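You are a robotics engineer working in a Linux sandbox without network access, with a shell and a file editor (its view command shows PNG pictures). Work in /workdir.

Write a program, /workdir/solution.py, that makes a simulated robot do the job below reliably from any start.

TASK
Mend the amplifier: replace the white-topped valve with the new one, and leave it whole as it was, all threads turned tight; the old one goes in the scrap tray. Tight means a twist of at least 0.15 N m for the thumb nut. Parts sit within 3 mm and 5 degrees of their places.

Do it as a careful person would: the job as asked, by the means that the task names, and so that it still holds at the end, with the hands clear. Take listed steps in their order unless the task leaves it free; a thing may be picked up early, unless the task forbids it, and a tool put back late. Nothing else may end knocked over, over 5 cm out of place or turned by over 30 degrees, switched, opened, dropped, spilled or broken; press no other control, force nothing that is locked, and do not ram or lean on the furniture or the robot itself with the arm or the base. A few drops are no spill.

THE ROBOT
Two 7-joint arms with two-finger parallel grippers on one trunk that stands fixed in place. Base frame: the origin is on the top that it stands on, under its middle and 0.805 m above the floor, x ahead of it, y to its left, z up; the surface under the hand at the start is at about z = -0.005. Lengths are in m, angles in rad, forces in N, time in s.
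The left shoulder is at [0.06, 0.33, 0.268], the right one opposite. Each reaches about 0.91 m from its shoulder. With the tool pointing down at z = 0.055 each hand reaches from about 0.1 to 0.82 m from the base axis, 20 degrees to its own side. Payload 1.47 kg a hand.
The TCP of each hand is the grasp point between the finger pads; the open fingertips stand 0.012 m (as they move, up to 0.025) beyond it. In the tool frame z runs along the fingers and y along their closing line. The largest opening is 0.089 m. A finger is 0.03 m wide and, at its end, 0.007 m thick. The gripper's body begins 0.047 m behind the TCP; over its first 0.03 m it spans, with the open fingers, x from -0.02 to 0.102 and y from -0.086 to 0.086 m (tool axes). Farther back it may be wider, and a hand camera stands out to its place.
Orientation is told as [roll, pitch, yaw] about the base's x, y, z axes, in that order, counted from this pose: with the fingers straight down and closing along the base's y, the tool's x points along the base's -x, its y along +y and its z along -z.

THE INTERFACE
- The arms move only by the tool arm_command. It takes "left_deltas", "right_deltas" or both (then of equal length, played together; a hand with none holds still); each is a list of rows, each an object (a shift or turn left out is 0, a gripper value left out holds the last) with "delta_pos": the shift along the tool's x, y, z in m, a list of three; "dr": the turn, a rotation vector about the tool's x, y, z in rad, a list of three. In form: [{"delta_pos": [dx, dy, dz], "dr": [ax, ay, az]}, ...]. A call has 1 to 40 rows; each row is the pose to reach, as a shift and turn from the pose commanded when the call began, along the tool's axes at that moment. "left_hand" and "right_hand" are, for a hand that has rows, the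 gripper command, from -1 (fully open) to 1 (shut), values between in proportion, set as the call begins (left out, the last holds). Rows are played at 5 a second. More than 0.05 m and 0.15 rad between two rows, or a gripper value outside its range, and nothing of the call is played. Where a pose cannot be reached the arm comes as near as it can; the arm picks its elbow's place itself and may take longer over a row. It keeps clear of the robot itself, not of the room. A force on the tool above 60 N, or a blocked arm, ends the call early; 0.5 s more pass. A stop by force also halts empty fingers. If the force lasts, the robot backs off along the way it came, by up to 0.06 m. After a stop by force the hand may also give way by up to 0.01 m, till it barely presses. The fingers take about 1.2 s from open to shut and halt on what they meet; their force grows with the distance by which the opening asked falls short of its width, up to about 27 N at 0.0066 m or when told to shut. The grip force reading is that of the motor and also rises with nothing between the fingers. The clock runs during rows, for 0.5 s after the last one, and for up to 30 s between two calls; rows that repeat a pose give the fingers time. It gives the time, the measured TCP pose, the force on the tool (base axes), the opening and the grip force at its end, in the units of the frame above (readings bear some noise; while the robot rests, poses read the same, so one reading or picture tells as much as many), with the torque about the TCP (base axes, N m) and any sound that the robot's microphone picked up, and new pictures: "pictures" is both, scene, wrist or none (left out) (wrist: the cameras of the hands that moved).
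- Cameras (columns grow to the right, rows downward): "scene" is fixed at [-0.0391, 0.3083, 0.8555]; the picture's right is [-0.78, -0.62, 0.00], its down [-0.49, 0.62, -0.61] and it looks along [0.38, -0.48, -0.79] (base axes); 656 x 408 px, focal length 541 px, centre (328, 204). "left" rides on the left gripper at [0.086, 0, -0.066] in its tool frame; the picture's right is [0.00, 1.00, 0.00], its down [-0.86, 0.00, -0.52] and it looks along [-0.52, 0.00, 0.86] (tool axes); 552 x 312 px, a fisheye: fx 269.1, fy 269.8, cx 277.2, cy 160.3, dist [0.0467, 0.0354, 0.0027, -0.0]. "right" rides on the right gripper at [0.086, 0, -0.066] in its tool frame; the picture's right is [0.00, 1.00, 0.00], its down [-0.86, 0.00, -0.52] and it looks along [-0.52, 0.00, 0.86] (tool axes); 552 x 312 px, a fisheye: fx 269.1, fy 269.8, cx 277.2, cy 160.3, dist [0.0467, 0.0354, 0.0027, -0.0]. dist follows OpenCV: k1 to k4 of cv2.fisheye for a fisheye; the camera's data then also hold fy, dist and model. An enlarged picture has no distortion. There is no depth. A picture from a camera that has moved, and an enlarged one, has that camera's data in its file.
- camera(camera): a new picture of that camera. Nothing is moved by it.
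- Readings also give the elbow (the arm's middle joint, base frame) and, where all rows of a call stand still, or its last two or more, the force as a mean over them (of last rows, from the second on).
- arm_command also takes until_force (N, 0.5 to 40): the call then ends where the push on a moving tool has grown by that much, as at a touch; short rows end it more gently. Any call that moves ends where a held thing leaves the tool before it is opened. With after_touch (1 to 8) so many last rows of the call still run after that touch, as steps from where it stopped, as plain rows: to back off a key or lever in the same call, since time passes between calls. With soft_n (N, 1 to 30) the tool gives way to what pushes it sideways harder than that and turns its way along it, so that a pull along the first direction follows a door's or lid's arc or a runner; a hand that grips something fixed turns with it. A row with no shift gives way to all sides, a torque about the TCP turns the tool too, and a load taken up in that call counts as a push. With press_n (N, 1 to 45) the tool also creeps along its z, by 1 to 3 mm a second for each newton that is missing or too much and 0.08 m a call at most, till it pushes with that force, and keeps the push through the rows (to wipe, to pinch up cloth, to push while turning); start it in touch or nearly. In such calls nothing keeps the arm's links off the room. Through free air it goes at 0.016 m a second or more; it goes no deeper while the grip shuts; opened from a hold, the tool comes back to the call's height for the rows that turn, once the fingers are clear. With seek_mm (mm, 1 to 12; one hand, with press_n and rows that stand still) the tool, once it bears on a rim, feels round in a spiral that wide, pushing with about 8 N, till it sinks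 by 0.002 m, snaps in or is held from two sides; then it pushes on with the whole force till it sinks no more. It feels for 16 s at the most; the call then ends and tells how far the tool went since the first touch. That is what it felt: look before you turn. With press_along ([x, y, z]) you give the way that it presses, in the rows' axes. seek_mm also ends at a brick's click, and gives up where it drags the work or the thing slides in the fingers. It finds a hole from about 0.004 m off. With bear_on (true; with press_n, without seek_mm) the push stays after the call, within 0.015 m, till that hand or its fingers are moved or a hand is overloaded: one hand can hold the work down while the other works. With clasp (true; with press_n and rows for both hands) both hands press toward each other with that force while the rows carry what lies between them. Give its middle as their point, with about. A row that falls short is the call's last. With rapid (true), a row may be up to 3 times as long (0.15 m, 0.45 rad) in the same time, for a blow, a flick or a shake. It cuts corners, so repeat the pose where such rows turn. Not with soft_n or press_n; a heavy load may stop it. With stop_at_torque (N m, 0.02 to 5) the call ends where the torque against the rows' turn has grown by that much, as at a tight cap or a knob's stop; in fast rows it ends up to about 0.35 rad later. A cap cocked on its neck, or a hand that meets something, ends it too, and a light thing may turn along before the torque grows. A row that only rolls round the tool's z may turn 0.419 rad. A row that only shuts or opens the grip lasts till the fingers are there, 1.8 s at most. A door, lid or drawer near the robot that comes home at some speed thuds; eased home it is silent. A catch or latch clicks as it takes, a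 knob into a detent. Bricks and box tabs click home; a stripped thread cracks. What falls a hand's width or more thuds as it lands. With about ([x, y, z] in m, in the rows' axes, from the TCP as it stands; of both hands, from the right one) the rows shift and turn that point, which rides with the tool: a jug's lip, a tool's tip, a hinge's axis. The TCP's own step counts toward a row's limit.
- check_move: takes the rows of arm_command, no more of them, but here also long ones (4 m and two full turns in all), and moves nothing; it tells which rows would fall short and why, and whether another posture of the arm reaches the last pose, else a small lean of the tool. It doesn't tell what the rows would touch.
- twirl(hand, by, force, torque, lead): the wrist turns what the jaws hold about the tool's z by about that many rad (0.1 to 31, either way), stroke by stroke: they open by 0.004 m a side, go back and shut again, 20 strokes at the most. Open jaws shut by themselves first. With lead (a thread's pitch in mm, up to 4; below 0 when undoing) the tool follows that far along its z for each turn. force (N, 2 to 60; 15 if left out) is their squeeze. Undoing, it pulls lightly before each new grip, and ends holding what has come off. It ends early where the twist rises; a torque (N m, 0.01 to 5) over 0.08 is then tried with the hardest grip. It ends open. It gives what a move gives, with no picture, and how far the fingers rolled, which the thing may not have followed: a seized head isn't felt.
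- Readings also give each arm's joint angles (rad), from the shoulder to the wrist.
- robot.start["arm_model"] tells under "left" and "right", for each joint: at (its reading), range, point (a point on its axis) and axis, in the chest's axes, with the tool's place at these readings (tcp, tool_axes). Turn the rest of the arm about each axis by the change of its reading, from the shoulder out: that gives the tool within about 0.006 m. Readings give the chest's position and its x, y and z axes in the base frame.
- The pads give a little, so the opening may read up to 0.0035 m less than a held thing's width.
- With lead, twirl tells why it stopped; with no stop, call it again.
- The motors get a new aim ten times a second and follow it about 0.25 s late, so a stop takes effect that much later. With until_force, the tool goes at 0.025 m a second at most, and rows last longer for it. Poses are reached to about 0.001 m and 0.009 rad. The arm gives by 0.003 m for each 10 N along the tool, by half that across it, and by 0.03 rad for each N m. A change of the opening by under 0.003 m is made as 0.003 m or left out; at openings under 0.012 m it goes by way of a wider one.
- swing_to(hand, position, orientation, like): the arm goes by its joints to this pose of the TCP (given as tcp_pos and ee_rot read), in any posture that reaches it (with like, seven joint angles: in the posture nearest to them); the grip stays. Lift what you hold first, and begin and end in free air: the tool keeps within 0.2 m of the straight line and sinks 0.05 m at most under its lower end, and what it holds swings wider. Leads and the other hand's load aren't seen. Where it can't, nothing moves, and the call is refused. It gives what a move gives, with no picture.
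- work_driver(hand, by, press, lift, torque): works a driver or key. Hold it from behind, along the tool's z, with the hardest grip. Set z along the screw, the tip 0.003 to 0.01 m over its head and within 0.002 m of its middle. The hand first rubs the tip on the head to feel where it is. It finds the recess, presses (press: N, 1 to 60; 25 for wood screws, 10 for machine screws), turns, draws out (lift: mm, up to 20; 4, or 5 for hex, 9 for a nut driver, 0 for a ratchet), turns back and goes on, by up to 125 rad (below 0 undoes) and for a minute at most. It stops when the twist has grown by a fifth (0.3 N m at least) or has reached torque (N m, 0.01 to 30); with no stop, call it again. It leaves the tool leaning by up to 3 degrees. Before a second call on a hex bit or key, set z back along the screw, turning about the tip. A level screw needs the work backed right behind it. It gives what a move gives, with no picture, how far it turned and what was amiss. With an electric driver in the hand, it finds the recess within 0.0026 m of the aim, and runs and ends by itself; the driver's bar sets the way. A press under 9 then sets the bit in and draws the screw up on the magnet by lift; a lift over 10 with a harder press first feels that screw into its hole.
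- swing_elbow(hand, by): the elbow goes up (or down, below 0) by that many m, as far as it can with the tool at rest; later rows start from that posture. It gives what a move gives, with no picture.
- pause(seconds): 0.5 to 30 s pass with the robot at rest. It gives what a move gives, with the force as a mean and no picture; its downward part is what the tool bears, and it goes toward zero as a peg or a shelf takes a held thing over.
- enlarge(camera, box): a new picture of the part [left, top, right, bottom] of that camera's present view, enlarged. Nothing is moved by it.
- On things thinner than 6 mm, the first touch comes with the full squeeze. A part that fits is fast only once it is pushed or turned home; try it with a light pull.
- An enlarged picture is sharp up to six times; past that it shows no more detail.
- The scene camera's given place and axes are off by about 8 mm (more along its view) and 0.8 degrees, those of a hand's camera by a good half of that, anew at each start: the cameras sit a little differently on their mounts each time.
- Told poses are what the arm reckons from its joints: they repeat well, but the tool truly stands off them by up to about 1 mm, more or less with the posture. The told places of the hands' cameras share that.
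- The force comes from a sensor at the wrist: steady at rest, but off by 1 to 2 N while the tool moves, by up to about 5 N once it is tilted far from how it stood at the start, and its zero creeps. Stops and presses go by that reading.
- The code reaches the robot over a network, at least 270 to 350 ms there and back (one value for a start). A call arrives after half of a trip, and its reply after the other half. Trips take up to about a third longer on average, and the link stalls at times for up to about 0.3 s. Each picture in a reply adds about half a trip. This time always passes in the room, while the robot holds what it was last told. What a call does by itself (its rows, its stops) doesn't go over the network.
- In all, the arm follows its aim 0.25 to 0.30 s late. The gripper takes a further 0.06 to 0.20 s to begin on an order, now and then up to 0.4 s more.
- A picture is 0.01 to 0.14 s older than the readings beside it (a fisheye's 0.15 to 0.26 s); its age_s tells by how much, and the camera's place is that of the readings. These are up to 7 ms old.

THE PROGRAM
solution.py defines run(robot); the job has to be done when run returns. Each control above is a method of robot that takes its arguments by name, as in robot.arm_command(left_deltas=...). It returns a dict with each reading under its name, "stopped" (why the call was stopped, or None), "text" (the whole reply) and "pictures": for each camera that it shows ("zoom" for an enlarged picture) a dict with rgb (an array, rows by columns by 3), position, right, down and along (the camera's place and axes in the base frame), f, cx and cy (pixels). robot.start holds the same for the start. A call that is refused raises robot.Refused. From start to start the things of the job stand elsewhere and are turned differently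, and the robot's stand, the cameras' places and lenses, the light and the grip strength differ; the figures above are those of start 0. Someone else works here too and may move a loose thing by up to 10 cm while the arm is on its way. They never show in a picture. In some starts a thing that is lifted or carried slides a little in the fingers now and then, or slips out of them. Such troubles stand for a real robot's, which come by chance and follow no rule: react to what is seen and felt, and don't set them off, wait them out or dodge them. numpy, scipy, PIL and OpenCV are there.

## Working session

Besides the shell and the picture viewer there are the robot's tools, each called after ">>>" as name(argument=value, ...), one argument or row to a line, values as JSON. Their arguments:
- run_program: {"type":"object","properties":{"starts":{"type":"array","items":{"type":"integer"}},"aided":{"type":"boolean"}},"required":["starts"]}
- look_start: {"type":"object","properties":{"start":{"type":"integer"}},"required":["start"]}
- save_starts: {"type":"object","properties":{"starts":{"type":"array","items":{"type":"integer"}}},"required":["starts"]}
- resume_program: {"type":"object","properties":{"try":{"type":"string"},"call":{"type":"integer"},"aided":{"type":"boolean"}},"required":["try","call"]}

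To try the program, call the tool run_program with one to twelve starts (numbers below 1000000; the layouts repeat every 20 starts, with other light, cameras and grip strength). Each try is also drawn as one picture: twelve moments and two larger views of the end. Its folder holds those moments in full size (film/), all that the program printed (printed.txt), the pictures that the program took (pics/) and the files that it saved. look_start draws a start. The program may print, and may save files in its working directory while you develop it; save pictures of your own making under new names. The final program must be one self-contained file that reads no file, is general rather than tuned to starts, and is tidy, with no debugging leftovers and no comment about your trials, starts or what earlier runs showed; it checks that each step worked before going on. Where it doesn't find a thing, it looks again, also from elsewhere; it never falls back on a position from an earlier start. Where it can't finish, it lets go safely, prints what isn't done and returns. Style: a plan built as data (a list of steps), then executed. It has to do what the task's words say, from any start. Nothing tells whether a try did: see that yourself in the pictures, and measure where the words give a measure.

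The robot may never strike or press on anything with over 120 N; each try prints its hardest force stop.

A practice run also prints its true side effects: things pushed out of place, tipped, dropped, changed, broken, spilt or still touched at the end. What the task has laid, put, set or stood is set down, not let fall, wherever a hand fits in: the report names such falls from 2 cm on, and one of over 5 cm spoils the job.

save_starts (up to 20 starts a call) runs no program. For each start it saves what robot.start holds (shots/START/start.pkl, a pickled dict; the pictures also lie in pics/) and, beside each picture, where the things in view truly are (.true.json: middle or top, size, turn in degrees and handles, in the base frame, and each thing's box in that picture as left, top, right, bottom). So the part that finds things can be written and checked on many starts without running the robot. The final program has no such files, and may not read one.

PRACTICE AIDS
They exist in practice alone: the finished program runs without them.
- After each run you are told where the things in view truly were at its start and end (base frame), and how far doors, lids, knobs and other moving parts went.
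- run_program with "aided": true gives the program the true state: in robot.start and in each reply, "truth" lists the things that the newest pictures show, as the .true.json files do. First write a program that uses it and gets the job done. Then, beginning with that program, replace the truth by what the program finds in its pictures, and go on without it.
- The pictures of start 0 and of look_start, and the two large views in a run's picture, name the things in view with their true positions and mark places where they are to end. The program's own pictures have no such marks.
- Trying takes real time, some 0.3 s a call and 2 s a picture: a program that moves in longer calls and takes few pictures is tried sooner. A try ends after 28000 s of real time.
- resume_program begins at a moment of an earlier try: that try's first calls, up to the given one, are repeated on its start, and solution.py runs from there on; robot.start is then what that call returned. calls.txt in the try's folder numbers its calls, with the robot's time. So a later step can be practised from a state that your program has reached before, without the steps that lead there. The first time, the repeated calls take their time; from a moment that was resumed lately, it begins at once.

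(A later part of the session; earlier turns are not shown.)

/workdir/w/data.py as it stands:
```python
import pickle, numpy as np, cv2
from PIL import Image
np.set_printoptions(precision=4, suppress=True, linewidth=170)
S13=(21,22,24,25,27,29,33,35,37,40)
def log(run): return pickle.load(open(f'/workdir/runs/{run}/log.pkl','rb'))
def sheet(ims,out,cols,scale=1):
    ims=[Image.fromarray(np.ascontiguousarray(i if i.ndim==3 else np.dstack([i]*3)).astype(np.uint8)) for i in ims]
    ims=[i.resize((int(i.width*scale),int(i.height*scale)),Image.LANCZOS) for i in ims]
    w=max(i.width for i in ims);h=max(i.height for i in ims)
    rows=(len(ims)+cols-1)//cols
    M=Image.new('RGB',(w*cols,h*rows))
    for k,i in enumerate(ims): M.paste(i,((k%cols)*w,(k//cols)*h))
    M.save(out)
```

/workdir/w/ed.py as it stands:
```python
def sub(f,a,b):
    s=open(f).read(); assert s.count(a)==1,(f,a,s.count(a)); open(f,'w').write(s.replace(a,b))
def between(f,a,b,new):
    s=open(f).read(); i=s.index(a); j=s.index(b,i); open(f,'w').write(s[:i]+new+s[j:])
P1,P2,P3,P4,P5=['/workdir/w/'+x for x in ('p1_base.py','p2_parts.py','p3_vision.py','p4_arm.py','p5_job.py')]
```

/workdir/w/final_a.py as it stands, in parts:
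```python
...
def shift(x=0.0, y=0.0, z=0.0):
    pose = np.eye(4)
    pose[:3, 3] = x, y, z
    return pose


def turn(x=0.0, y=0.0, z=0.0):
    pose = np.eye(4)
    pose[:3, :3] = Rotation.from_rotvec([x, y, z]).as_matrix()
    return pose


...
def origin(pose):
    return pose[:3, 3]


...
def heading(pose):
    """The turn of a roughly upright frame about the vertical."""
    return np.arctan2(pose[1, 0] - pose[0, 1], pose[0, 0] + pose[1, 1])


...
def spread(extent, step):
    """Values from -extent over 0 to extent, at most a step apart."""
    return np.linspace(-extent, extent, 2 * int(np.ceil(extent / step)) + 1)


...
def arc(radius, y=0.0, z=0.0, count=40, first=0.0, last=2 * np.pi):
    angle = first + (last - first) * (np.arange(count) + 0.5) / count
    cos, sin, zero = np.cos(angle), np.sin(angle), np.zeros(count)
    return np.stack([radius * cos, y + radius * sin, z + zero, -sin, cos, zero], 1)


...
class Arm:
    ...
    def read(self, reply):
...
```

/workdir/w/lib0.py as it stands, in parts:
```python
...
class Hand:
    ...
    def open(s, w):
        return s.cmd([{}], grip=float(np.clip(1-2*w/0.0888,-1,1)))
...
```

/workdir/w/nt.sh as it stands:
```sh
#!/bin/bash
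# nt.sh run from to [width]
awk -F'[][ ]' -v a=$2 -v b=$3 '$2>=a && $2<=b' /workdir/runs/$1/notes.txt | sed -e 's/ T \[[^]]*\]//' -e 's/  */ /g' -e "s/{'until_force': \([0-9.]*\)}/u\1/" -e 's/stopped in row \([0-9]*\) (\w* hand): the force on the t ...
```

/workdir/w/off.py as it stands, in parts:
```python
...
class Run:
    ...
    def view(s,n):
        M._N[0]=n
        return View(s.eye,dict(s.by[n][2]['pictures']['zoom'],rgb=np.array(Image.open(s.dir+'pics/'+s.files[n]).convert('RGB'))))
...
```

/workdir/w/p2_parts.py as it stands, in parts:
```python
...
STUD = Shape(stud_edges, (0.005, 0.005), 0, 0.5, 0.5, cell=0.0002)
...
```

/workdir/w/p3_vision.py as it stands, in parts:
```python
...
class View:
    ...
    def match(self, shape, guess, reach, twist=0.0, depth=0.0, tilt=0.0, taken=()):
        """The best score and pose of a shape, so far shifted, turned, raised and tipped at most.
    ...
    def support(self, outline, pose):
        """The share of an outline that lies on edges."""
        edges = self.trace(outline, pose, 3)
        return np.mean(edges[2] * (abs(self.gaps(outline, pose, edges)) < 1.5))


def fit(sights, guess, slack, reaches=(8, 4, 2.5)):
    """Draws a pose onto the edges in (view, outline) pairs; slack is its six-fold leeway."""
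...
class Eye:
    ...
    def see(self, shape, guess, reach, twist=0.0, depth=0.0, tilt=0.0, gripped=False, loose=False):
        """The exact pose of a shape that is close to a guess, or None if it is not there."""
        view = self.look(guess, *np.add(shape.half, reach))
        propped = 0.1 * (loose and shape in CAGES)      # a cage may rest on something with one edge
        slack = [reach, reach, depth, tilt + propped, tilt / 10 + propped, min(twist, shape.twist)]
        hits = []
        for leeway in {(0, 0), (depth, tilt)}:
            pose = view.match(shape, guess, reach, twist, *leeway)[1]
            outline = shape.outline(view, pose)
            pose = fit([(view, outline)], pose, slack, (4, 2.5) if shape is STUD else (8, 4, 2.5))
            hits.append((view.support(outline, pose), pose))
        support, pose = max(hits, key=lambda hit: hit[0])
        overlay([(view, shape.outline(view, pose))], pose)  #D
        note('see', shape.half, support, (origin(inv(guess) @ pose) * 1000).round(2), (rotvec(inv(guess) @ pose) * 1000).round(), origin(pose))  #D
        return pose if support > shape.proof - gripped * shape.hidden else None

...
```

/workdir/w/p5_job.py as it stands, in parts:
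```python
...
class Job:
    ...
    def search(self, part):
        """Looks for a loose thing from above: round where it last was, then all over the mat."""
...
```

```bash
cd /workdir && cat w/dev.py | head -120; grep -n "SETBACK\|^\[.*== \|put the bar" runs/041_start311/notes.txt | cut -c1-200 | head -30
```

```text
# ======== development harness
import pickle, time, traceback, base64
np.set_printoptions(precision=4, suppress=True, linewidth=200)
_N = [0]; _LOG = []; _OUT = open(OUTDIR + 'notes.txt', 'w'); _CLOCK = [0]
def note(*a):
    print(f'[{_N[0]} {_CLOCK[0]}]', *[round(float(x), 4) if isinstance(x, (float, np.floating)) else x for x in a], file=_OUT, flush=True)
def track(arm, goal, manner):
    known = ('clock', 'left_', 'right_', 'chest', 'left joints allow', 'right joints allow', 'stops so far')
    extra = [l[:230] for l in arm.text.split('\n') if not l.startswith(known)]
    note('   .', arm.side[0], origin(arm.tool), 'e', ((origin(arm.tool) - origin(goal)) * 1000).round(1), (rotvec(arm.tool @ inv(goal)) * 1000).round(), 'w', arm.width, 'F', arm.force, 'T', arm.torque,
         'q', np.round(_LOG[-1][2].get(arm.side + '_joint angles'), 1), {k: v for k, v in manner.items() if 'hand' not in k} or '', extra or '')
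_OV = [0]
def overlay(sights, pose):
    for view, outline in sights:
        im = np.clip(255 * (view.rgb / 255) ** 0.7, 0, 255).astype(np.uint8)[..., ::-1].copy()
        for u in view.project(apply(pose, outline[:, :3])):
            if np.abs(u).max() < 2000: cv2.circle(im, tuple(np.round(u).astype(int).tolist()), 1, (0, 255, 0), -1)
        _OV[0] += 1
        cv2.putText(im, f'{_N[0]}', (5, 25), 0, 0.8, (0, 255, 255), 2)
        cv2.imwrite(OUTDIR + f'ov_{_N[0]:04d}_{_OV[0]:03d}.jpg', im)
def _state(job):
    d = {k: v for k, v in vars(job).items() if k not in ('robot', 'arm', 'helper', 'eye', 'parts', 'load')}
    return dict(job=d, parts={n: p.lying for n, p in job.parts.items()}, flags={n: (p.lost, p.breadth) for n, p in job.parts.items()}, eye=(job.eye.error, job.eye.sag), aims=(job.arm.aim, job.helper.aim), call=_N[0], start=_START[0])
_STATES = {}; _START = [None]; _GO = [RESUME is None]
def checkpoint(job, number, aim):
    if not _GO[0]:
        if aim != RESUME[0]: return False
        _GO[0] = True; s = pickle.loads(base64.b64decode(RESUME[1]))
        vars(job).update(s['job']); job.eye.error, job.eye.sag = s['eye']; job.arm.aim, job.helper.aim = s['aims']
        for n, p in s['parts'].items(): job.parts[n].lying = p
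        for n, p in s.get('flags', {}).items(): job.parts[n].lost, job.parts[n].breadth = p
        if s.get('lost'):
            job.arm.aim = job.arm.tool; p = job.parts[s['lost']]; p.lying, p.lost = job.arm.tool @ inv(ACROSS), True; job.recover()
    if number in SKIP: return False
    _STATES[aim] = pickle.loads(pickle.dumps(_state(job))); pickle.dump(_STATES, open(OUTDIR + 'states.pkl', 'wb'))
    note('=====', aim)
    if STOP and aim in STOP: raise SystemExit
    return True
class _Rec:
    def __init__(s, robot):
        s._r = robot; s._t = time.time() + BUDGET; s.start = dict(robot.start); s.Refused = robot.Refused
        if RESUME:
            old = pickle.loads(base64.b64decode(RESUME[1])); _N[0] = old['call']; _START[0] = old['start']
            s.start['arm_model'] = old['start']['arm_model']; s.start.setdefault('chest position', old['start']['chest position'])
            s.start['pictures'] = {'left': dict(old['start']['lens'], rgb=np.zeros((312, 552, 3)))}
            if 'left_tcp_pos' not in s.start: s.start.update({k: v for k, v in s.pause(seconds=0.5).items() if k != 'pictures'})
        else:
            _START[0] = {'arm_model': s.start['arm_model'], 'chest position': s.start['chest position'], 'lens': {k: v for k, v in s.start['pictures']['left'].items() if k != 'rgb'}}
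        _LOG.append(('start', {}, s._slim(s.start)))
    def _slim(s, r):
        r = dict(r); r['pictures'] = {c: {k: v for k, v in p.items() if k != 'rgb'} for c, p in (r.get('pictures') or {}).items()}; r['n'] = _N[0]; return r
    def __getattr__(s, name):
        def call(**kw):
            if _N[0] > 2500 or time.time() > s._t: raise SystemError('budget')
            r = getattr(s._r, name)(**kw); _N[0] += 1; _CLOCK[0] = r.get('clock', _CLOCK[0])
            _LOG.append((name, {k: v for k, v in kw.items() if 'deltas' not in k}, s._slim(r)))
            return r
        return call
_run = run
def run(robot):
    global RESUME
    t = time.time()
    if RESUME: RESUME = RESUME[min(RESUME, key=lambda c: abs(c - robot.start['clock']))]
    try: _run(_Rec(robot))
    except SystemExit: pass
    except Exception: print(traceback.format_exc()[-900:]); note(traceback.format_exc())
    pickle.dump(_LOG, open(OUTDIR + 'log.pkl', 'wb')); print('calls', _N[0], 'clock', _CLOCK[0], 'wall', round(time.time() - t), 'cpu', round(time.process_time()))

# ---- test drops: DROP = {part name: [which carried travel]}, LEAVE: do not recover
_travel = Job.travel; _DROPPED = {}
class _Left(Exception): pass
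def _report(job, name):
    r = job.eye.robot.camera(camera='left')
    key = {'cage': 'valve cage', 'bar': 'keeper', 'old valve': 'white', 'new valve': 'new valve'}.get(name, 'nut')
    for t in r.get('truth') or []:
        if key in t['name']: note('DROP', name, 'amp frame', apply(inv(job.amp), t['centre']).round(3), t.get('yaw'), 'tilt', t.get('tilt'), t.get('foot_top_z'))
def _dropping(job, pose, width=None):
    part = job.load
    if part and apart(pose, job.arm.aim) > 0.05:
        _DROPPED[part.name] = _DROPPED.get(part.name, 0) + 1
        seed = int(abs(job.eye.error[0]) * 1e9) % 100003 + SALT
        plan = DROP[seed % len(DROP)] if DROP else {}
        if plan.get(part.name) == _DROPPED[part.name]:
            rng = np.random.default_rng(seed + len(part.name))
            height = job.free_z(job.arm.aim, pose)
            up, over = [shift(z=max(0, height - end[2, 3])) @ end for end in (job.arm.aim, pose)]
            path = job.arm.route([up, over], 0.01, 0.05); share = rng.uniform(*SHARE); share = share if apart(pose, job.amp) > 0.12 else 1 - share
            job.arm.play(path[:1 + int(share * len(path))]); job.arm.grip(WIDEST); job.eye.robot.pause(seconds=2)
            note('DROP', part.name, 'share', share, 'at', origin(inv(job.amp) @ job.arm.tool).round(3))
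            here = job.arm.aim; job.arm.lift(0.07); _report(job, part.name)
            if LEAVE: raise _Left
            job.arm.move(shift(z=0.03) @ here); job.arm.grip(0)
            raise Setback('test drop')
    _travel(job, pose, width)
Job.travel = _dropping
_attempt = attempt
def attempt(robot, aim, *actions):
    try: return _attempt(robot, aim, *actions)
    except _Left:
        job = actions[-1].args[0]; job.load.lying = job.amp @ job.load.parking; job.load = None; job.take_stock = lambda: None
        return True
1:[0 0] ===== move the right hand aside
4:[3 7.0] ===== find the amplifier and calibrate the camera
35:[29 56.8] ===== undo the left nut
92:[76 171.0] ===== undo the right nut
152:[125 289.4] ===== take the cage off
181:[152 345.9] ===== take the bar off
212:[183 400.7] ===== find the white-topped valve
221:[189 409.0] ===== pull the old valve
267:[235 513.8] ===== put the old valve in the scrap tray
299:[267 579.6] ===== lay the new valve ready
333:[302 646.1] ===== plug the new valve in
378:[345 722.0] ===== put the bar on
420:[383 787.6] SETBACK put the bar on the bar is not home
494:[461 910.6] SETBACK put the bar on the studs are seen at the wrong distance
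530:[495 962.2] ===== put the cage on
574:[536 1032.8] ===== set the right nut on
615:[571 1084.8] ===== tighten the right nut
671:[624 1218.4] ===== set the left nut on
711:[657 1269.6] ===== tighten the left nut
763:[706 1397.5] ===== see that the old valve is still in the tray
771:[714 1407.7] ===== take the hands clear
```

```bash
cd /workdir && bash w/nt.sh 041_start311 362 386 200; ls runs/041_start311/ov_038* runs/041_start311/ov_04[56]*; python3 - <<'E'
import pickle
L=pickle.load(open('runs/041_start311/log.pkl','rb'))
for n,k,r in L:
    if r['n'] in (160,161,162,163,164,381,382,383,460,461,494,495):
        for t in r.get('truth') or []:
            if 'keeper' in t['name']: print(r['n'],{a:b for a,b in t.items() if a in('centre','yaw','tilt','top','foot_top_z')})
E
```

```text
[362 753.1] . l [0.3115 0.4197 0.027 ] e [-0.6 -0.1 -0.4] [-2. -3. 3.] w 0.022 F [-0.6 -0.2 0.8] q [ 0.1 -0.2 -0.5 3. -0.3 0.4 -0.1] 
[363 755.0] . l [0.3118 0.4193 0.0526] e [-0.3 -0.5 0.2] [ 0. -3. 4.] w 0.022 F [ 0.2 -0.2 -0.7] q [ 0. -0.3 -0.4 3. -0.3 0.5 -0.1] u12 
[364 758.8] . l [0.2982 0.0768 0.1971] e [-0.5 -0.1 -0.4] [3. 1. 2.] w 0.022 F [-0.1 -0.2 -0.6] q [ 0.6 -0.4 0.2 2.5 0.1 1. 0.1] 
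[365 761.6] . l [0.299 0.0766 0.1972] e [ 0.3 -0.3 -0.3] [ 3. -2. 3.] w 0.022 F [ 0.2 -0.2 -0.5] q [ 0.8 -0.4 0. 2.5 0. 1. -0.7] 
[366 761.6] see (0.011, 0.09) 0.9035 [-0.26 -0.49 0.4 ] [ 3. -0. -2.] [0.2988 0.0761 0.1796]
[368 761.6] held bar [-0.24 -0.54 0.5 ] [ 1. -1. 0.]
[369 766.5] . l [0.299 0.0776 0.1971] e [0.1 0.1 0.1] [ 4. -3. 5.] w 0.022 F [-0.1 -0.1 -0.6] q [ 0.8 -0.4 0. 2.5 0. 1. -0.7] 
[370 768.3] . l [0.2992 0.0772 0.1763] e [ 0.3 -0.3 0.3] [-3. -2. 3.] w 0.022 F [-0.1 -0.2 -0.4] q [ 0.8 -0.4 0. 2.6 0. 0.9 -0.7] u4 
[371 769.5] . l [0.299 0.0774 0.1748] e [ 0.1 -0.1 -0.2] [-3. -2. 3.] w 0.022 F [ 0. -0.2 -0.4] q [ 0.8 -0.3 0. 2.6 0. 0.9 -0.7] 
[372 770.7] . l [0.299 0.0774 0.1749] e [ 0.1 -0.2 -0.1] [-5. -3. 4.] w 0.022 F [ 0. -0.3 -0.3] q [ 0.8 -0.3 0. 2.6 0. 0.9 -0.7] 
[373 771.9] . l [0.299 0.0773 0.1747] e [ 0.2 -0.3 -0.3] [ 2. -4. -3.] w 0.022 F [ 0.1 -0.1 -0.4] q [ 0.8 -0.3 0. 2.5 0. 0.9 -0.7] 
[374 773.2] . l [0.2991 0.0776 0.1752] e [ 0.3 -0.2 0.2] [-2. 4. 2.] w 0.022 F [ 0. -0.2 -0.6] q [ 0.8 -0.3 0. 2.5 0. 0.9 -0.7] 
[375 776.0] . l [0.2989 0.0777 0.1649] e [ 0.1 -0.1 -0.1] [-2. 4. 2.] w 0.022 F [ 0. -0.2 -0.6] q [ 0.8 -0.3 0. 2.6 0. 0.9 -0.7] u3 
[375 776.0] offer [0. 0. 0.] sunk 7.1037
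[376 779.6] . l [0.299 0.0775 0.1417] e [ 0.2 -0.3 18.7] [-2. 4. 2.] w 0.022 F [0. 0. 0.2] q [ 0.8 -0.3 0. 2.6 0. 0.8 -0.7] u3 ["STOP 14"]
[377 781.0] . l [0.2991 0.0775 0.1416] e [ 0.1 0. -0.1] [0. 0. 0.] w 0.0356 F [ 0. -0.2 -0.2] q [ 0.8 -0.3 0. 2.6 0. 0.8 -0.7] 
[378 782.4] . l [0.299 0.0779 0.1822] e [0. 0.4 0.5] [ 5. -7. -0.] w 0.0356 F [-0.1 -0.2 -0.2] q [ 0.8 -0.4 0. 2.5 0. 1. -0.7] 
[379 785.0] . l [0.2979 0.0776 0.2012] e [-0.8 0.7 -0.3] [ 2. -4. -6.] w 0.0889 F [ 0.1 -0.1 -0.3] q [ 0.8 -0.4 0.1 2.5 0. 1. -0.7] 
[380 785.0] see (0.005, 0.005) 0.8796 [-0.04 -0.74 -0. ] [-0. -0. 0.] [0.2922 0.1579 0.1465]
[381 785.0] see (0.005, 0.005) 0.9745 [-0.03 -0.07 -0. ] [-0. 0. 0.] [ 0.3052 -0.0049 0.1465]
[381 785.0] amp [0.2987 0.0765 0.1465] 0.0796 0.0015 span 0.1633
[382 787.6] . l [0.2979 0.0776 0.2011] e [-0.8 0.7 -0.4] [ 2. -4. -6.] w 0.0889 F [ 0.1 -0.2 -0.3] q [ 0.8 -0.4 0.1 2.5 0. 1. -0.7] 
[383 787.6] see (0.011, 0.09) 0.7515 [0.13 0.06 2.92] [-0. -0. 3.] [0.2988 0.0769 0.1234]
[383 787.6] SETBACK put the bar on the bar is not home
[385 790.6] . l [0.2979 0.0776 0.2011] e [-0.8 0.7 -0.4] [ 2. -4. -6.] w 0.0889 F [ 0.2 -0.1 -0.3] q [ 0.8 -0.4 0.1 2.5 0. 1. -0.7] 
runs/041_start311/ov_0380_060.jpg
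runs/041_start311/ov_0381_061.jpg
runs/041_start311/ov_0383_062.jpg
runs/041_start311/ov_0388_063.jpg
runs/041_start311/ov_0454_071.jpg
runs/041_start311/ov_0455_072.jpg
runs/041_start311/ov_0457_073.jpg
runs/041_start311/ov_0458_074.jpg
runs/041_start311/ov_0460_075.jpg
runs/041_start311/ov_0461_076.jpg
runs/041_start311/ov_0466_077.jpg
runs/041_start311/ov_0467_078.jpg
163 {'centre': [0.299, 0.076, 0.117], 'yaw': -86.0, 'tilt': 0, 'foot_top_z': [0.113, 0.121]}
164 {'centre': [0.299, 0.076, 0.117], 'yaw': -86.0, 'tilt': 0, 'foot_top_z': [0.113, 0.121]}
381 {'centre': [0.299, 0.076, 0.119], 'yaw': -86.0, 'tilt': 11, 'foot_top_z': [0.113, 0.126]}
382 {'centre': [0.299, 0.076, 0.119], 'yaw': -86.0, 'tilt': 11, 'foot_top_z': [0.113, 0.126]}
383 {'centre': [0.299, 0.076, 0.119], 'yaw': -86.0, 'tilt': 11, 'foot_top_z': [0.113, 0.126]}
460 {'centre': [0.299, 0.076, 0.117], 'yaw': -86.0, 'tilt': 0, 'foot_top_z': [0.113, 0.121]}
461 {'centre': [0.299, 0.076, 0.117], 'yaw': -86.0, 'tilt': 0, 'foot_top_z': [0.113, 0.121]}
494 {'centre': [0.299, 0.076, 0.117], 'yaw': -85.0, 'tilt': 0, 'foot_top_z': [0.113, 0.121]}
495 {'centre': [0.299, 0.076, 0.117], 'yaw': -85.0, 'tilt': 0, 'foot_top_z': [0.113, 0.121]}
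```

```bash
cd /workdir && grep "see (0.005" runs/041_start311/notes.txt | cut -c1-110; cat w/mont.py | head -30; python3 w/mont.py w/a.png runs/041_start311/ov_0381_061.jpg runs/041_start311/ov_0383_062.jpg runs/041_start311/ov_0455_072.jpg runs/041_start311/ov_0458_074.jpg runs/041_start311/ov_0461_076.jpg runs/041_start311/ov_0467_078.jpg
```

```text
[80 178.6] see (0.005, 0.005) 0.9057 [-0.09 -0.44 -0.  ] [-0. -0. -0.] [0.292  0.1579 0.1465]
[131 297.7] see (0.005, 0.005) 0.8981 [ 0.45 -0.25 -0.  ] [-0. -0. -0.] [0.2924 0.1583 0.1465]
[132 297.7] see (0.005, 0.005) 1.0 [ 0.36 -0.09 -0.  ] [-0. -0.  0.] [ 0.3054 -0.005   0.1465]
[163 362.8] see (0.005, 0.005) 0.8981 [-0.07 -0.13 -0.  ] [-0. -0. -0.] [0.2924 0.1583 0.1465]
[164 362.8] see (0.005, 0.005) 0.8098 [-0.17  0.27 -0.  ] [-0.  0. -0.] [ 0.3052 -0.0048  0.1465]
[187 409.0] see (0.005, 0.005) 0.8981 [-0.38 -0.49 -0.  ] [-0. -0.  0.] [0.292  0.1582 0.1465]
[188 409.0] see (0.005, 0.005) 0.9641 [-0.28 -0.22 -0.  ] [-0.  0. -0.] [ 0.3049 -0.005   0.1465]
[203 430.1] see (0.005, 0.005) 0.8889 [ 0.44 -0.24 -0.  ] [-0. -0.  0.] [0.2924 0.1583 0.1465]
[204 430.1] see (0.005, 0.005) 0.971 [ 0.34 -0.02  0.  ] [-0. -0. -0.] [ 0.3053 -0.005   0.1465]
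[306 653.4] see (0.005, 0.005) 0.8962 [ 0.12 -0.12 -0.  ] [-0. -0. -0.] [0.2925 0.1584 0.1465]
[307 653.4] see (0.005, 0.005) 0.9798 [ 0.22  0.01 -0.  ] [-0. -0. -0.] [ 0.3055 -0.005   0.1465]
[349 730.1] see (0.005, 0.005) 0.8889 [-0.32 -0.01 -0.  ] [-0. -0.  0.] [0.2922 0.1585 0.1465]
[350 730.1] see (0.005, 0.005) 0.9715 [-0.26  0.21 -0.  ] [-0. -0.  0.] [ 0.3052 -0.0048  0.1465]
[380 785.0] see (0.005, 0.005) 0.8796 [-0.04 -0.74 -0.  ] [-0. -0.  0.] [0.2922 0.1579 0.1465]
[381 785.0] see (0.005, 0.005) 0.9745 [-0.03 -0.07 -0.  ] [-0.  0.  0.] [ 0.3052 -0.0049  0.1465]
[454 905.4] see (0.005, 0.005) 0.8889 [ 0.05 -0.48 -0.  ] [-0. -0.  0.] [0.2922 0.1581 0.1465]
[455 905.4] see (0.005, 0.005) 0.3907 [ 0.93 -0.41 -0.  ] [-0. -0.  0.] [ 0.3061 -0.0052  0.1465]
[457 907.9] see (0.005, 0.005) 0.9167 [ 0.15 -0.44 -0.  ] [ 0. -0. -0.] [0.2923 0.1582 0.1465]
[458 907.9] see (0.005, 0.005) 0.4757 [ 0.97 -0.32 -0.  ] [ 0. -0.  0.] [ 0.3062 -0.0051  0.1465]
[460 910.6] see (0.005, 0.005) 0.6897 [ 0.18 -0.55 -0.  ] [-0.  0. -0.] [0.2924 0.1581 0.1465]
[461 910.6] see (0.005, 0.005) 0.5868 [-20.24 -69.39   0.  ] [ 0.  0. -0.] [ 0.2905 -0.0757  0.1465]
[466 917.0] see (0.005, 0.005) 0.8889 [-0.05 -0.36 -0.  ] [-0. -0.  0.] [0.2921 0.1582 0.1465]
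[467 917.0] see (0.005, 0.005) 0.8899 [ 0.01 -0.14 -0.  ] [-0.  0.  0.] [ 0.3052 -0.005   0.1465]
[492 959.7] see (0.005, 0.005) 0.8796 [ 0.2  -0.16 -0.  ] [-0. -0.  0.] [0.2923 0.1583 0.1465]
[493 959.7] see (0.005, 0.005) 0.9649 [ 0.14  0.24 -0.  ] [-0.  0. -0.] [ 0.3053 -0.0048  0.1465]
[497 964.5] see (0.005, 0.005) 0.8889 [ 0.   -0.39 -0.  ] [-0. -0. -0.] [0.2923 0.1583 0.1465]
[498 964.5] see (0.005, 0.005) 0.9712 [ 0.02 -0.01 -0.  ] [-0. -0.  0.] [ 0.3053 -0.0048  0.1465]
[533 1030.3] see (0.005, 0.005) 0.8981 [-0.08 -0.52 -0.  ] [-0. -0.  0.] [0.2922 0.1582 0.1465]
[534 1030.3] see (0.005, 0.005) 1.0 [-0.23  0.04 -0.  ] [-0. -0.  0.] [ 0.3051 -0.0048  0.1465]
[538 1035.3] see (0.005, 0.005) 0.8889 [ 0.07 -0.5  -0.  ] [-0. -0. -0.] [0.2923 0.1582 0.1465]
[539 1035.3] see (0.005, 0.005) 1.0 [ 0.09 -0.01 -0.  ] [-0.  0. -0.] [ 0.3052 -0.0048  0.1465]
[555 1064.2] see (0.005, 0.005) 0.7518 [ 0.17 -0.37 -0.  ] [-0.  0.  0.] [ 0.3054 -0.0051  0.1465]
[573 1088.1] see (0.005, 0.005) 0.8981 [-0.02 -0.72 -0.  ] [-0. -0. -0.] [0.2923 0.158  0.1465]
[628 1225.0] see (0.005, 0.005) 0.8981 [-0.02 -0.89 -0.  ] [-0. -0.  0.] [0.2923 0.1578 0.1465]
[644 1252.6] see (0.005, 0.005) 0.7881 [ 0.01 -0.17 -0.  ] [-0. -0.  0.] [0.2923 0.1581 0.1465]
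import sys
from PIL import Image
def mont(files,out,cols=2,scale=1):
    ims=[Image.open(f).convert('RGB') for f in files]
    ims=[i.resize((int(i.width*scale),int(i.height*scale)),Image.LANCZOS) for i in ims]
    w=max(i.width for i in ims);h=max(i.height for i in ims)
    rows=(len(ims)+cols-1)//cols
    M=Image.new('RGB',(w*cols,h*rows))
    for k,i in enumerate(ims): M.paste(i,((k%cols)*w,(k//cols)*h))
    M.save(out)
if __name__=='__main__':
    mont(sys.argv[4:],sys.argv[1],int(sys.argv[2]),float(sys.argv[3]))Traceback (most recent call last):
  File "/workdir/w/mont.py", line 12, in <module>
    mont(sys.argv[4:],sys.argv[1],int(sys.argv[2]),float(sys.argv[3]))
                                  ~~~^^^^^^^^^^^^^
ValueError: invalid literal for int() with base 10: 'runs/041_start311/ov_0381_061.jpg'
```

```bash
cd /workdir && python3 w/mont.py w/a.png 2 0.8 runs/041_start311/ov_0381_061.jpg runs/041_start311/ov_0383_062.jpg runs/041_start311/ov_0455_072.jpg runs/041_start311/ov_0458_074.jpg runs/041_start311/ov_0461_076.jpg runs/041_start311/ov_0467_078.jpg; sed -n 1,150p w/p3_vision.py
```

```text
# ------------------------------------------------------------------------------------ seeing

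def sample(image, pixels):
    pixels = pixels.astype(np.float32)
    return cv2.remap(image, pixels[..., 0], pixels[..., 1], cv2.INTER_LINEAR,
                     borderMode=cv2.BORDER_REPLICATE)


def told_pose(picture):
    pose = shift(*picture['position'])
    pose[:3, :3] = np.array([picture['right'], picture['down'], picture['along']]).T
    return pose


def is_red(rgb, share=0.48):
    return (rgb[..., 1] < share * rgb[..., 0]) & (rgb[..., 2] < (share + 0.14) * rgb[..., 0])


def hue_and_purity(rgb):
    hsv = cv2.cvtColor(np.float32(rgb).reshape(-1, 1, 3), cv2.COLOR_RGB2HSV).reshape(np.shape(rgb))
    return np.radians(hsv[..., 0]), hsv[..., 1]


class View:
    """An enlarged picture of the hand's camera."""

    def __init__(self, eye, picture):
        self.eye = eye
        self.tool = told_pose(picture) @ inv(eye.MOUNT)
        self.rgb = np.asarray(picture['rgb'], np.float32)
        self.focal = picture['f']
        self.centre = np.array([picture['cx'], picture['cy']]) - 0.5

    @property
    def camera(self):
        return self.eye.camera_at(self.tool)

    def project(self, points):
        local = apply(inv(self.camera), points)
        return self.centre + self.focal * local[..., :2] / np.maximum(local[..., 2:], 1e-4)

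    def shows(self, pixels, margin=2):
        size = np.array(self.rgb.shape[1::-1])
        return np.all((pixels > margin) & (pixels < size - 1 - margin), -1)

    def onto(self, plane, points):
        """Where the rays through these points meet the xy plane of a pose, in that frame."""
        lens, points = origin(inv(plane) @ self.camera), apply(inv(plane), points)
        return lens + (points - lens) * (lens[2] / (lens[2] - points[..., 2:]))

    def flatten(self, plane, half, cell):
        """The picture as it lies in the xy plane of a pose, and which cells it covers."""
        x, y = np.meshgrid(*[np.arange(-n, n + 1) * cell for n in half])
        pixels = self.project(apply(plane, np.stack([x, y, 0 * x], -1)))
        blur = max(0.8, 0.4 * cell * self.focal / norm(origin(plane) - origin(self.camera)))
        return sample(cv2.GaussianBlur(self.rgb, (0, 0), blur), pixels), self.shows(pixels)

    def colour(self, pose, half):
        """The prevailing colour in a square round a pose."""
        return np.median(self.flatten(pose, (8, 8), half / 8)[0], axis=(0, 1))

    def shows_hole(self, pose):
        middle, *beside = [self.colour(pose @ shift(y=y), 0.002).sum() for y in (0, -0.009, 0.009)]
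        return middle < 0.6 * min(beside)

    def patches(self, tint):
        """The rim of each large patch that has that tint, as points on the rays to it."""
        hue, purity = hue_and_purity(cv2.GaussianBlur(self.rgb, (0, 0), 1))
        mask = np.uint8((abs(wrap(hue - tint[0])) < 0.11) & (purity > 0.65 * tint[1]))
        rims = [rim[:, 0] for rim in cv2.findContours(mask, cv2.RETR_EXTERNAL, cv2.CHAIN_APPROX_NONE)[0]
                if cv2.contourArea(rim) > 150]
        return [apply(self.camera, np.c_[(rim - self.centre) / self.focal, np.ones(len(rim))])
                for rim in rims]

    def streaks(self, plane, tint):
        """The poses of the long, narrow patches of a tint as they lie in the xy plane of a pose."""
        for rim in sorted(self.patches(tint), key=len, reverse=True):
            middle, size, degrees = cv2.minAreaRect(np.float32(self.onto(plane, rim)[:, :2]))
            if 0.06 < max(size) < 0.4 and min(size) < 0.4 * max(size) and norm(middle) < 0.25:
                angle = np.radians(degrees) + QUARTER * (size[0] > size[1])
                yield plane @ shift(*middle) @ turn(z=wrap(2 * angle) / 2)

    def slide(self, shape, guess, reach, cell, taken):
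        """Slides a shape in its plane to where the edges run its way; gives score and pose."""
        outline = shape.outline(self, guess)
        points = self.onto(guess, apply(guess, outline[:, :3]))
        way = unit(self.onto(guess, apply(guess, outline[:, :3] + 1e-4 * outline[:, 3:])) - points)
        cells = np.round(points[:, :2] / cell).astype(int)
        half, spare = np.abs(cells).max(0), int(reach / cell)
        kernel = np.zeros((2 * half[1] + 1, 2 * half[0] + 1, 2), np.float32)
        np.add.at(kernel, tuple((cells + half).T[::-1]),
                  np.c_[way[:, 1] ** 2 - way[:, 0] ** 2, -2 * way[:, 0] * way[:, 1]] / len(way))
        flat, covered = self.flatten(guess, half + spare, cell)
        dy, dx = np.gradient(cv2.GaussianBlur(np.log(flat + 25), (0, 0), 1), axis=(0, 1))
        xx, yy, xy = (dx * dx).sum(2), (dy * dy).sum(2), (dx * dy).sum(2)
        field = np.dstack([xx - yy, 2 * xy]) * (covered / (xx + yy + 0.03 ** 2))[..., None]
        scores = cv2.matchTemplate(field.astype(np.float32), kernel, cv2.TM_CCORR)
        for point, weight in shape.reds:
            x, y = np.clip(self.onto(guess, apply(guess, point))[:2] / cell + half, 0, 2 * half).astype(int)
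            scores += weight * is_red(flat[y:y + 2 * spare + 1, x:x + 2 * spare + 1])
        for place in taken:
            spot = (self.onto(guess, origin(place))[:2] / cell + spare).astype(int).tolist()
            cv2.circle(scores, spot, int(np.clip(max(shape.half), 0.02, 0.036) / cell), 0, -1)
        _, score, _, best = cv2.minMaxLoc(scores)
        return score, guess @ shift(*(np.array(best) - spare) * cell)

    def match(self, shape, guess, reach, twist=0.0, depth=0.0, tilt=0.0, taken=()):
        """The best score and pose of a shape, so far shifted, turned, raised and tipped at most.

        It is not looked for at places that are taken.
        """
        cell = shape.cell * (1 + 15 * reach + 5 * tilt)
        share = 2 * cell / max(shape.half)
        lens = origin(inv(guess) @ self.camera)
        guesses = [guess @ shift(*lens * rise / lens[2]) @ turn(z=angle) @ turn(x=tip)
                   for rise in spread(depth, share * lens[2])
                   for angle in spread(min(twist, shape.twist), share)
                   for tip in spread(tilt, share * lens[2] / max(shape.half))]
        return max((self.slide(shape, each, reach, cell, taken) for each in guesses),
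                   key=lambda hit: hit[0])

    def trace(self, outline, pose, reach):
        """The edge next to each point of an outline: its pixel, its normal and its weight."""
        pixels = self.project(apply(pose, outline[:, :3]))
        way = unit(self.project(apply(pose, outline[:, :3] + 1e-4 * outline[:, 3:])) - pixels)
        normal = way[:, ::-1] * [1, -1]
        steps = np.arange(-reach - 1, reach + 1.01, 0.5)
        across = steps[None, :, None] * normal[:, None]
        profile = np.mean([sample(self.rgb, (pixels + k * way)[:, None] + across)
                           for k in range(-3, 4)], 0)
        slope, steps = norm(profile[:, 4:] - profile[:, :-4], axis=2), steps[2:-2]
        best = (slope * np.exp(-0.5 * (steps / reach) ** 2)).argmax(1)
        peak = slope[np.arange(len(best)), best]
        mass = np.maximum(slope - 0.6 * peak[:, None], 1e-9) * (abs(steps - steps[best, None]) <= 2)
        offset = (mass * steps).sum(1) / mass.sum(1)
        contrast = peak / (norm(profile.mean(1), axis=1) + 40)
        weight = np.clip(contrast / 0.05 - 0.4, 0, 1) * self.shows(pixels, reach)
        return pixels + offset[:, None] * normal, normal, weight

    def gaps(self, outline, pose, edges):
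        """How many pixels each point of an outline lies off its traced edge."""
        return ((self.project(apply(pose, outline[:, :3])) - edges[0]) * edges[1]).sum(1)

    def support(self, outline, pose):
        """The share of an outline that lies on edges."""
        edges = self.trace(outline, pose, 3)
        return np.mean(edges[2] * (abs(self.gaps(outline, pose, edges)) < 1.5))


def fit(sights, guess, slack, reaches=(8, 4, 2.5)):
```

View /workdir/w/a.png

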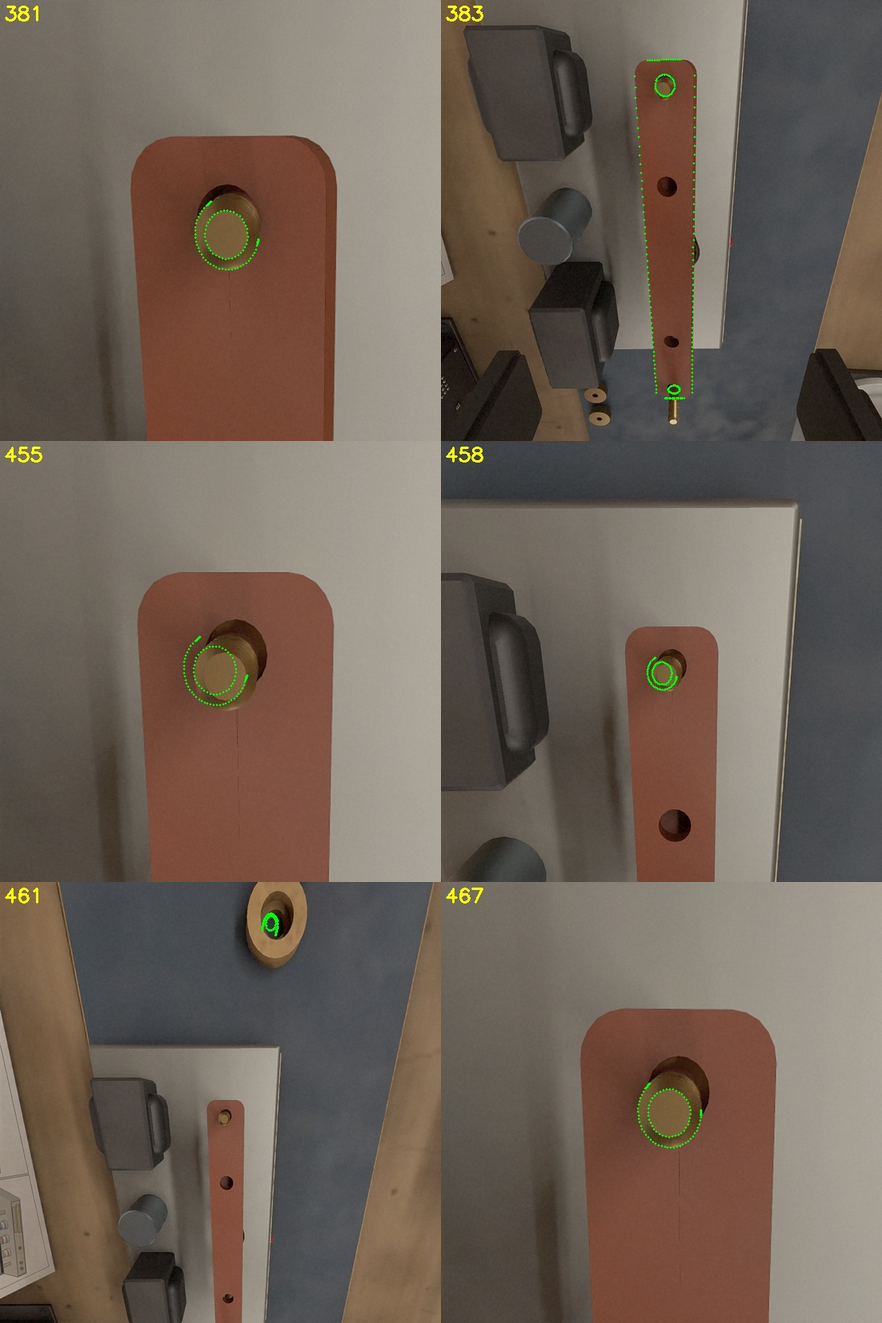

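```bash
cd /workdir && cp -r w/p?_*.py w/bak4/ && sed -n 1,40p w/t_col.py && cat w/t_fall.py | head -30
```

```text
from t_box import *
def learned(r):
    m=re.search(r'\[(\d+) [\d.]+\] see \(0.011',open(r.dir+'notes.txt').read()); v=r.view(int(m.group(1)))
    return v.colour(r.amp@shift(0,0.02,BAR_TOP),0.008), v.colour(r.amp@shift(-0.03,-0.1,CHASSIS_TOP),0.008)
def hs(rgb):
    h=cv2.cvtColor(np.float32(rgb).reshape(-1,1,3),cv2.COLOR_RGB2HSV).reshape(np.shape(rgb)); return (h[...,0]+180)%360-180,h[...,1]
def tinted(rgb,c):
    h,s=hs(cv2.GaussianBlur(rgb,(0,0),1)); H,S=hs(c)
    return (abs(h-H)<8)&(s>0.55*S)
if __name__=='__main__':
    ims=[];seen=set()
    for r,n,z,red in cases():
        if r.name in seen and n!=236: continue
        seen.add(r.name); c,w=learned(r)
        t=[t for k in z for t in r.truth(k,'keeper')][0]
        out=[]
        for k in z[1:]:
            v=r.view(k); p=shift(*t['centre'])@turn(z=np.radians(t['yaw']))
            col=np.median(sample(v.rgb,v.project(apply(p,[(x,0,0.004) for x in (-0.02,-0.015,-0.01,0.01,0.015,0.02)]))[None])[0],0)
            out.append('%d/%.2f'%hs(col))
        wood=r.view(z[0]).colour(r.amp@shift(-0.18,-0.03,BENCH),0.015)
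        print(r.name[-3:],'bar %d/%.2f'%hs(c),'white %d/%.2f'%hs(w),'wood %d/%.2f'%hs(wood),out)
        for k in (z[2],z[3]):
            v=r.view(k); im=bright(v.rgb); m=tinted(v.rgb,c).astype(np.uint8)
            cv2.drawContours(im,cv2.findContours(m,cv2.RETR_EXTERNAL,cv2.CHAIN_APPROX_NONE)[0],-1,(0,255,0),2); ims.append(im)
    sheet(ims,'/tmp/a.png',6,0.44)
from off import *
import json,glob
def raw(f,eye=None):
    if eye is None: eye=Eye.__new__(Eye); eye.error,eye.sag=np.zeros(6),np.zeros(2)
    return View(eye,dict(json.load(open(f[:-3]+'json')),rgb=np.array(Image.open(f).convert('RGB'))))
if __name__=='__main__':
    vs=[raw(f) for f in sorted(glob.glob('/workdir/runs/038_start304/pics/*_zoom.png'))]
    def edges(p):
        hx,x0,x1,pitch,w=p
        return np.vstack([oblong(hx,0.097)]+[line((x0+0.003,k*pitch+s*w,0),(x1-0.003,k*pitch+s*w,0),6) for k in range(-7,8) for s in (-1,1)]+[line((x,-7.5*pitch,0),(x,7.5*pitch,0),16) for x in (x0,x1)])
    p=np.array([0.0455,-0.0335,0.0255,0.012,0.0015]); pose=shift(0.372,0.68,0.047)@turn(z=QUARTER)
    pose=fit([(v,oblong(0.0455,0.097)) for v in vs],pose,[0.01,0.01,0.01,0.05,0.05,0.05],(12,8,4,2.5)); print(origin(pose),rotvec(pose))
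    ims=[]
    for v in (vs[0],vs[2],vs[4]):
        q=fit([(v,oblong(0.0455,0.097))],pose,[0.01,0.01,0.01,0.05,0.05,0.05]); ims.append(grid(v,q,(0.06,0.11),0.0002,0.006)); print(origin(q),v.support(edges(p),q))
    cv2.imwrite('a.png',np.hstack(ims)[...,::-1])
```

```bash
cd /workdir && cat w/off.py
```

```text
"""offline access to a run: M = module, views by call number"""
import sys,os,pickle,types,numpy as np,cv2
sys.path.insert(0,'/workdir/w')
from data import sheet
import build
from PIL import Image
os.makedirs('/tmp/o',exist_ok=True); os.system('rm -f /tmp/o/*')
M=types.ModuleType('M'); sys.modules['M']=M; exec(compile(build.dev(outdir='/tmp/o/'),'dev','exec'),M.__dict__)
globals().update({k:v for k,v in vars(M).items() if not k.startswith('__')})
class Run:
    def __init__(s,name):
        s.name=name; s.dir=f'/workdir/runs/{name}/'; s.log=pickle.load(open(s.dir+'log.pkl','rb')); s.states=pickle.load(open(s.dir+'states.pkl','rb'))
        s.by={r['n']:(n,k,r) for n,k,r in s.log}; s.n0=s.log[0][2]['n']
        last=list(s.states.values())[-1]; s.eye=Eye.__new__(Eye); s.eye.error,s.eye.sag=last['eye']; s.amp=last['job']['amp']
        s.zooms=[r['n'] for n,k,r in s.log if n=='enlarge']
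        s.files=dict(zip(s.zooms,sorted([f for f in os.listdir(s.dir+'pics') if f.endswith('zoom.png')],key=lambda f:int(f.split('_')[0]))[-len(s.zooms):]))
    def view(s,n):
        M._N[0]=n
        return View(s.eye,dict(s.by[n][2]['pictures']['zoom'],rgb=np.array(Image.open(s.dir+'pics/'+s.files[n]).convert('RGB'))))
    def step(s,aim):
        ks=list(s.states); a=s.states[aim]['call']; i=ks.index(aim); b=s.states[ks[i+1]]['call'] if i+1<len(ks) else 1e9
        return [n for n in s.zooms if a<n<=b]
    def truth(s,n,name): return [t for t in s.by[n][2].get('truth') or [] if name in t['name']]
def bright(im): return np.clip(255*(np.asarray(im,float)/255)**0.65,0,255).astype(np.uint8)
def grid(view,plane,half,cell,every):
    im,cov=view.flatten(plane,(np.array(half)/cell).astype(int),cell); im=bright(im*cov[...,None]); h,w=im.shape[:2]; k=every/cell; o=im.copy()
    for i in range(-int(w/2/k),int(w/2/k)+1): cv2.line(o,(int(w//2+i*k),0),(int(w//2+i*k),h),(0,255,0) if i%5 else (255,255,0),1)
    for i in range(-int(h/2/k),int(h/2/k)+1): cv2.line(o,(0,int(h//2+i*k)),(w,int(h//2+i*k)),(0,255,0) if i%5 else (255,255,0),1)
    return (0.75*im+0.25*o).astype(np.uint8)
def ovs(d='/tmp/o/',sel=None):
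    return [cv2.imread(d+f)[...,::-1] for f in sorted(os.listdir(d)) if f.startswith('ov_') and (sel is None or sel(int(f[3:7])))]
```

```bash
cd /workdir/w && python3 - <<'E'
from ed import *
sub(P3,'''        hits = []
        for leeway in {(0, 0), (depth, tilt)}:
            pose = view.match(shape, guess, reach, twist, *leeway)[1]
            outline = shape.outline(view, pose)
''','''        starts = [view.match(shape, guess, reach, twist, *leeway)[1] for leeway in {(0, 0), (depth, tilt)}]
        if shape is STUD:                               # one rim of its chamfer may be taken for the other
            starts += [starts[0] @ shift(*point[:3]) for point in arc(0.001, count=6)]
        hits = []
        for pose in starts:
            outline = shape.outline(view, pose)
''')
E
cat > t_stud.py <<'E'
from off import *
import re,glob,time
rows=[]
for d in sorted(glob.glob('/workdir/runs/041_*'))+sorted(glob.glob('/workdir/runs/036_*'))[:6]:
    r=Run(os.path.basename(d))
    for m in re.finditer(r'\[(\d+) [\d.]+\] see \(0.005, 0.005\) ([\d.]+) \[([^]]*)\] \[[^]]*\] \[([^]]*)\]',open(d+'/notes.txt').read()):
        n=int(m[1]); off=np.array(m[3].split(),float)/1000; p=np.array(m[4].split(),float)
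        if n not in r.files or norm(off)>0.006: continue
        guess=shift(*p)@turn(z=heading(r.amp))@shift(*-off); v=r.view(n); r.eye.look=lambda *a: v
        t=time.time(); q=r.eye.see(STUD,guess,0.008); t=time.time()-t
        if q is None: print(r.name,n,'none'); continue
        s=v.support(STUD.outline(v,q),q); e=norm(origin(q)-p)*1000
        rows.append((float(m[2]),s,e,t))
        if e>0.25 or s<0.6: print(r.name,n,m[2],round(s,2),round(e,2))
rows=np.array(rows); print(len(rows),rows.mean(0),rows.min(0))
E
python3 t_stud.py | head -40
```

```text
041_start227 527 0.7137 0.78 0.27
041_start304 212 0.3683 0.69 1.12
041_start304 596 0.7487 0.75 0.33
041_start311 455 0.3907 0.56 2.21
041_start311 458 0.4757 0.83 1.08
041_start313 404 0.5265 0.87 1.16
041_start313 409 0.6107 0.79 1.38
041_start313 582 0.7288 0.77 0.41
041_start314 579 0.713 0.72 0.31
036_start266 635 0.677 0.77 0.32
036_start270 626 0.7183 0.76 0.33
434 [0.8556 0.8633 0.0627 0.1379] [0.3683 0.5591 0.0022 0.1004]
```

```bash
cd /workdir/w && cat > /tmp/t.py <<'E'
import sys; sys.path.insert(0,'/workdir/w')
from off import *
import re
ims=[]
for name,n in (('041_start311',455),('041_start304',212),('041_start313',404),('041_start313',409)):
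    r=Run(name)
    m=re.search(r'\[(%d) [\d.]+\] see \(0.005, 0.005\) ([\d.]+) \[([^]]*)\] \[[^]]*\] \[([^]]*)\]'%n,open(r.dir+'/notes.txt').read())
    off=np.array(m[3].split(),float)/1000; p=np.array(m[4].split(),float)
    guess=shift(*p)@turn(z=heading(r.amp))@shift(*-off); v=r.view(n)
    s0=v.match(STUD,guess,0.008)[1]
    for st in [guess,s0]+[s0@shift(*q[:3]) for q in arc(0.001,count=6)]:
        o=STUD.outline(v,st); q=fit([(v,o)],st,[0.008,0.008,0,0,0,0],(4,2.5))
        print(n,(origin(inv(guess)@st)*1000).round(2)[:2],(origin(inv(guess)@q)*1000).round(2)[:2],round(v.support(o,q),2))
    print('px/mm',v.focal/norm(origin(v.camera)-p)/1000)
E
python3 /tmp/t.py
```

```text
455 [0. 0.] [-0.    0.07] 0.89
455 [-0.67 -1.12] [-0.92 -1.45] 0.55
455 [ 0.19 -0.62] [-0.06 -0.35] 0.52
455 [-0.67 -0.12] [-0.58 -0.43] 0.45
455 [-1.54 -0.62] [-1.13 -0.78] 0.33
455 [-1.54 -1.62] [-0.99 -1.5 ] 0.57
455 [-0.67 -2.12] [-0.96 -2.07] 0.3
455 [ 0.19 -1.62] [-0.12 -1.71] 0.34
px/mm 11.689595466349322
212 [0. 0.] [0.01 0.22] 0.57
212 [0.   0.22] [0.02 0.25] 0.71
212 [0.87 0.72] [0.82 0.86] 0.45
212 [0.   1.22] [0.03 0.65] 0.38
212 [-0.87  0.72] [-0.69  0.93] 0.21
212 [-0.87 -0.28] [-0.98 -0.17] 0.39
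212 [ 0.   -0.78] [-0.07 -0.78] 0.25
212 [ 0.87 -0.28] [ 1.02 -0.05] 0.43
px/mm 11.083898724343886
404 [ 0. -0.] [-0.01 -0.05] 0.89
404 [ 0.9  -0.67] [ 1.   -0.65] 0.54
404 [ 1.76 -0.17] [1.62 0.11] 0.33
404 [0.9  0.33] [0.66 0.68] 0.29
404 [ 0.03 -0.17] [-0.01 -0.06] 0.88
404 [ 0.03 -1.17] [ 0.24 -1.13] 0.3
404 [ 0.9  -1.67] [ 0.93 -1.67] 0.27
404 [ 1.76 -1.17] [ 1.92 -1.13] 0.18
px/mm 11.893800467505562
409 [0. 0.] [-0.09  0.07] 0.31
409 [-0.45  0.67] [-0.64  0.67] 0.8
409 [0.42 1.17] [0.04 1.42] 0.18
409 [-0.45  1.67] [-0.55  1.69] 0.31
409 [-1.31  1.17] [-1.17  1.43] 0.28
409 [-1.31  0.17] [-1.52  0.11] 0.3
409 [-0.45 -0.33] [-0.24 -0.06] 0.26
409 [0.42 0.17] [ 0.6  -0.01] 0.62
px/mm 11.852173044622496
```

```bash
cd /workdir/w && python3 - <<'E'
from ed import *
sub(P3,'''            starts += [starts[0] @ shift(*point[:3]) for point in arc(0.001, count=6)]
''','''            starts += [guess @ shift(x, y) for x, y in product(spread(0.0006, 0.0006), repeat=2)]
''')
E
python3 t_stud.py | head -40
```

```text
041_start227 527 0.7137 0.78 0.28
041_start303 433 0.7399 0.77 0.31
041_start304 212 0.3683 0.69 1.12
041_start304 596 0.7487 0.75 0.3
041_start311 455 0.3907 0.89 1.05
041_start311 458 0.4757 0.83 1.08
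041_start313 404 0.5265 0.88 1.16
041_start313 409 0.6107 0.79 1.38
041_start313 582 0.7288 0.77 0.41
041_start341 320 0.717 0.75 0.27
036_start260 181 0.7642 0.77 0.27
036_start266 561 0.7124 0.72 0.25
036_start266 635 0.677 0.77 0.29
036_start270 504 0.8611 0.91 0.25
036_start270 695 0.8519 0.87 0.25
434 [0.8556 0.8684 0.0697 0.1714] [0.3683 0.6005 0.0022 0.1124]
```

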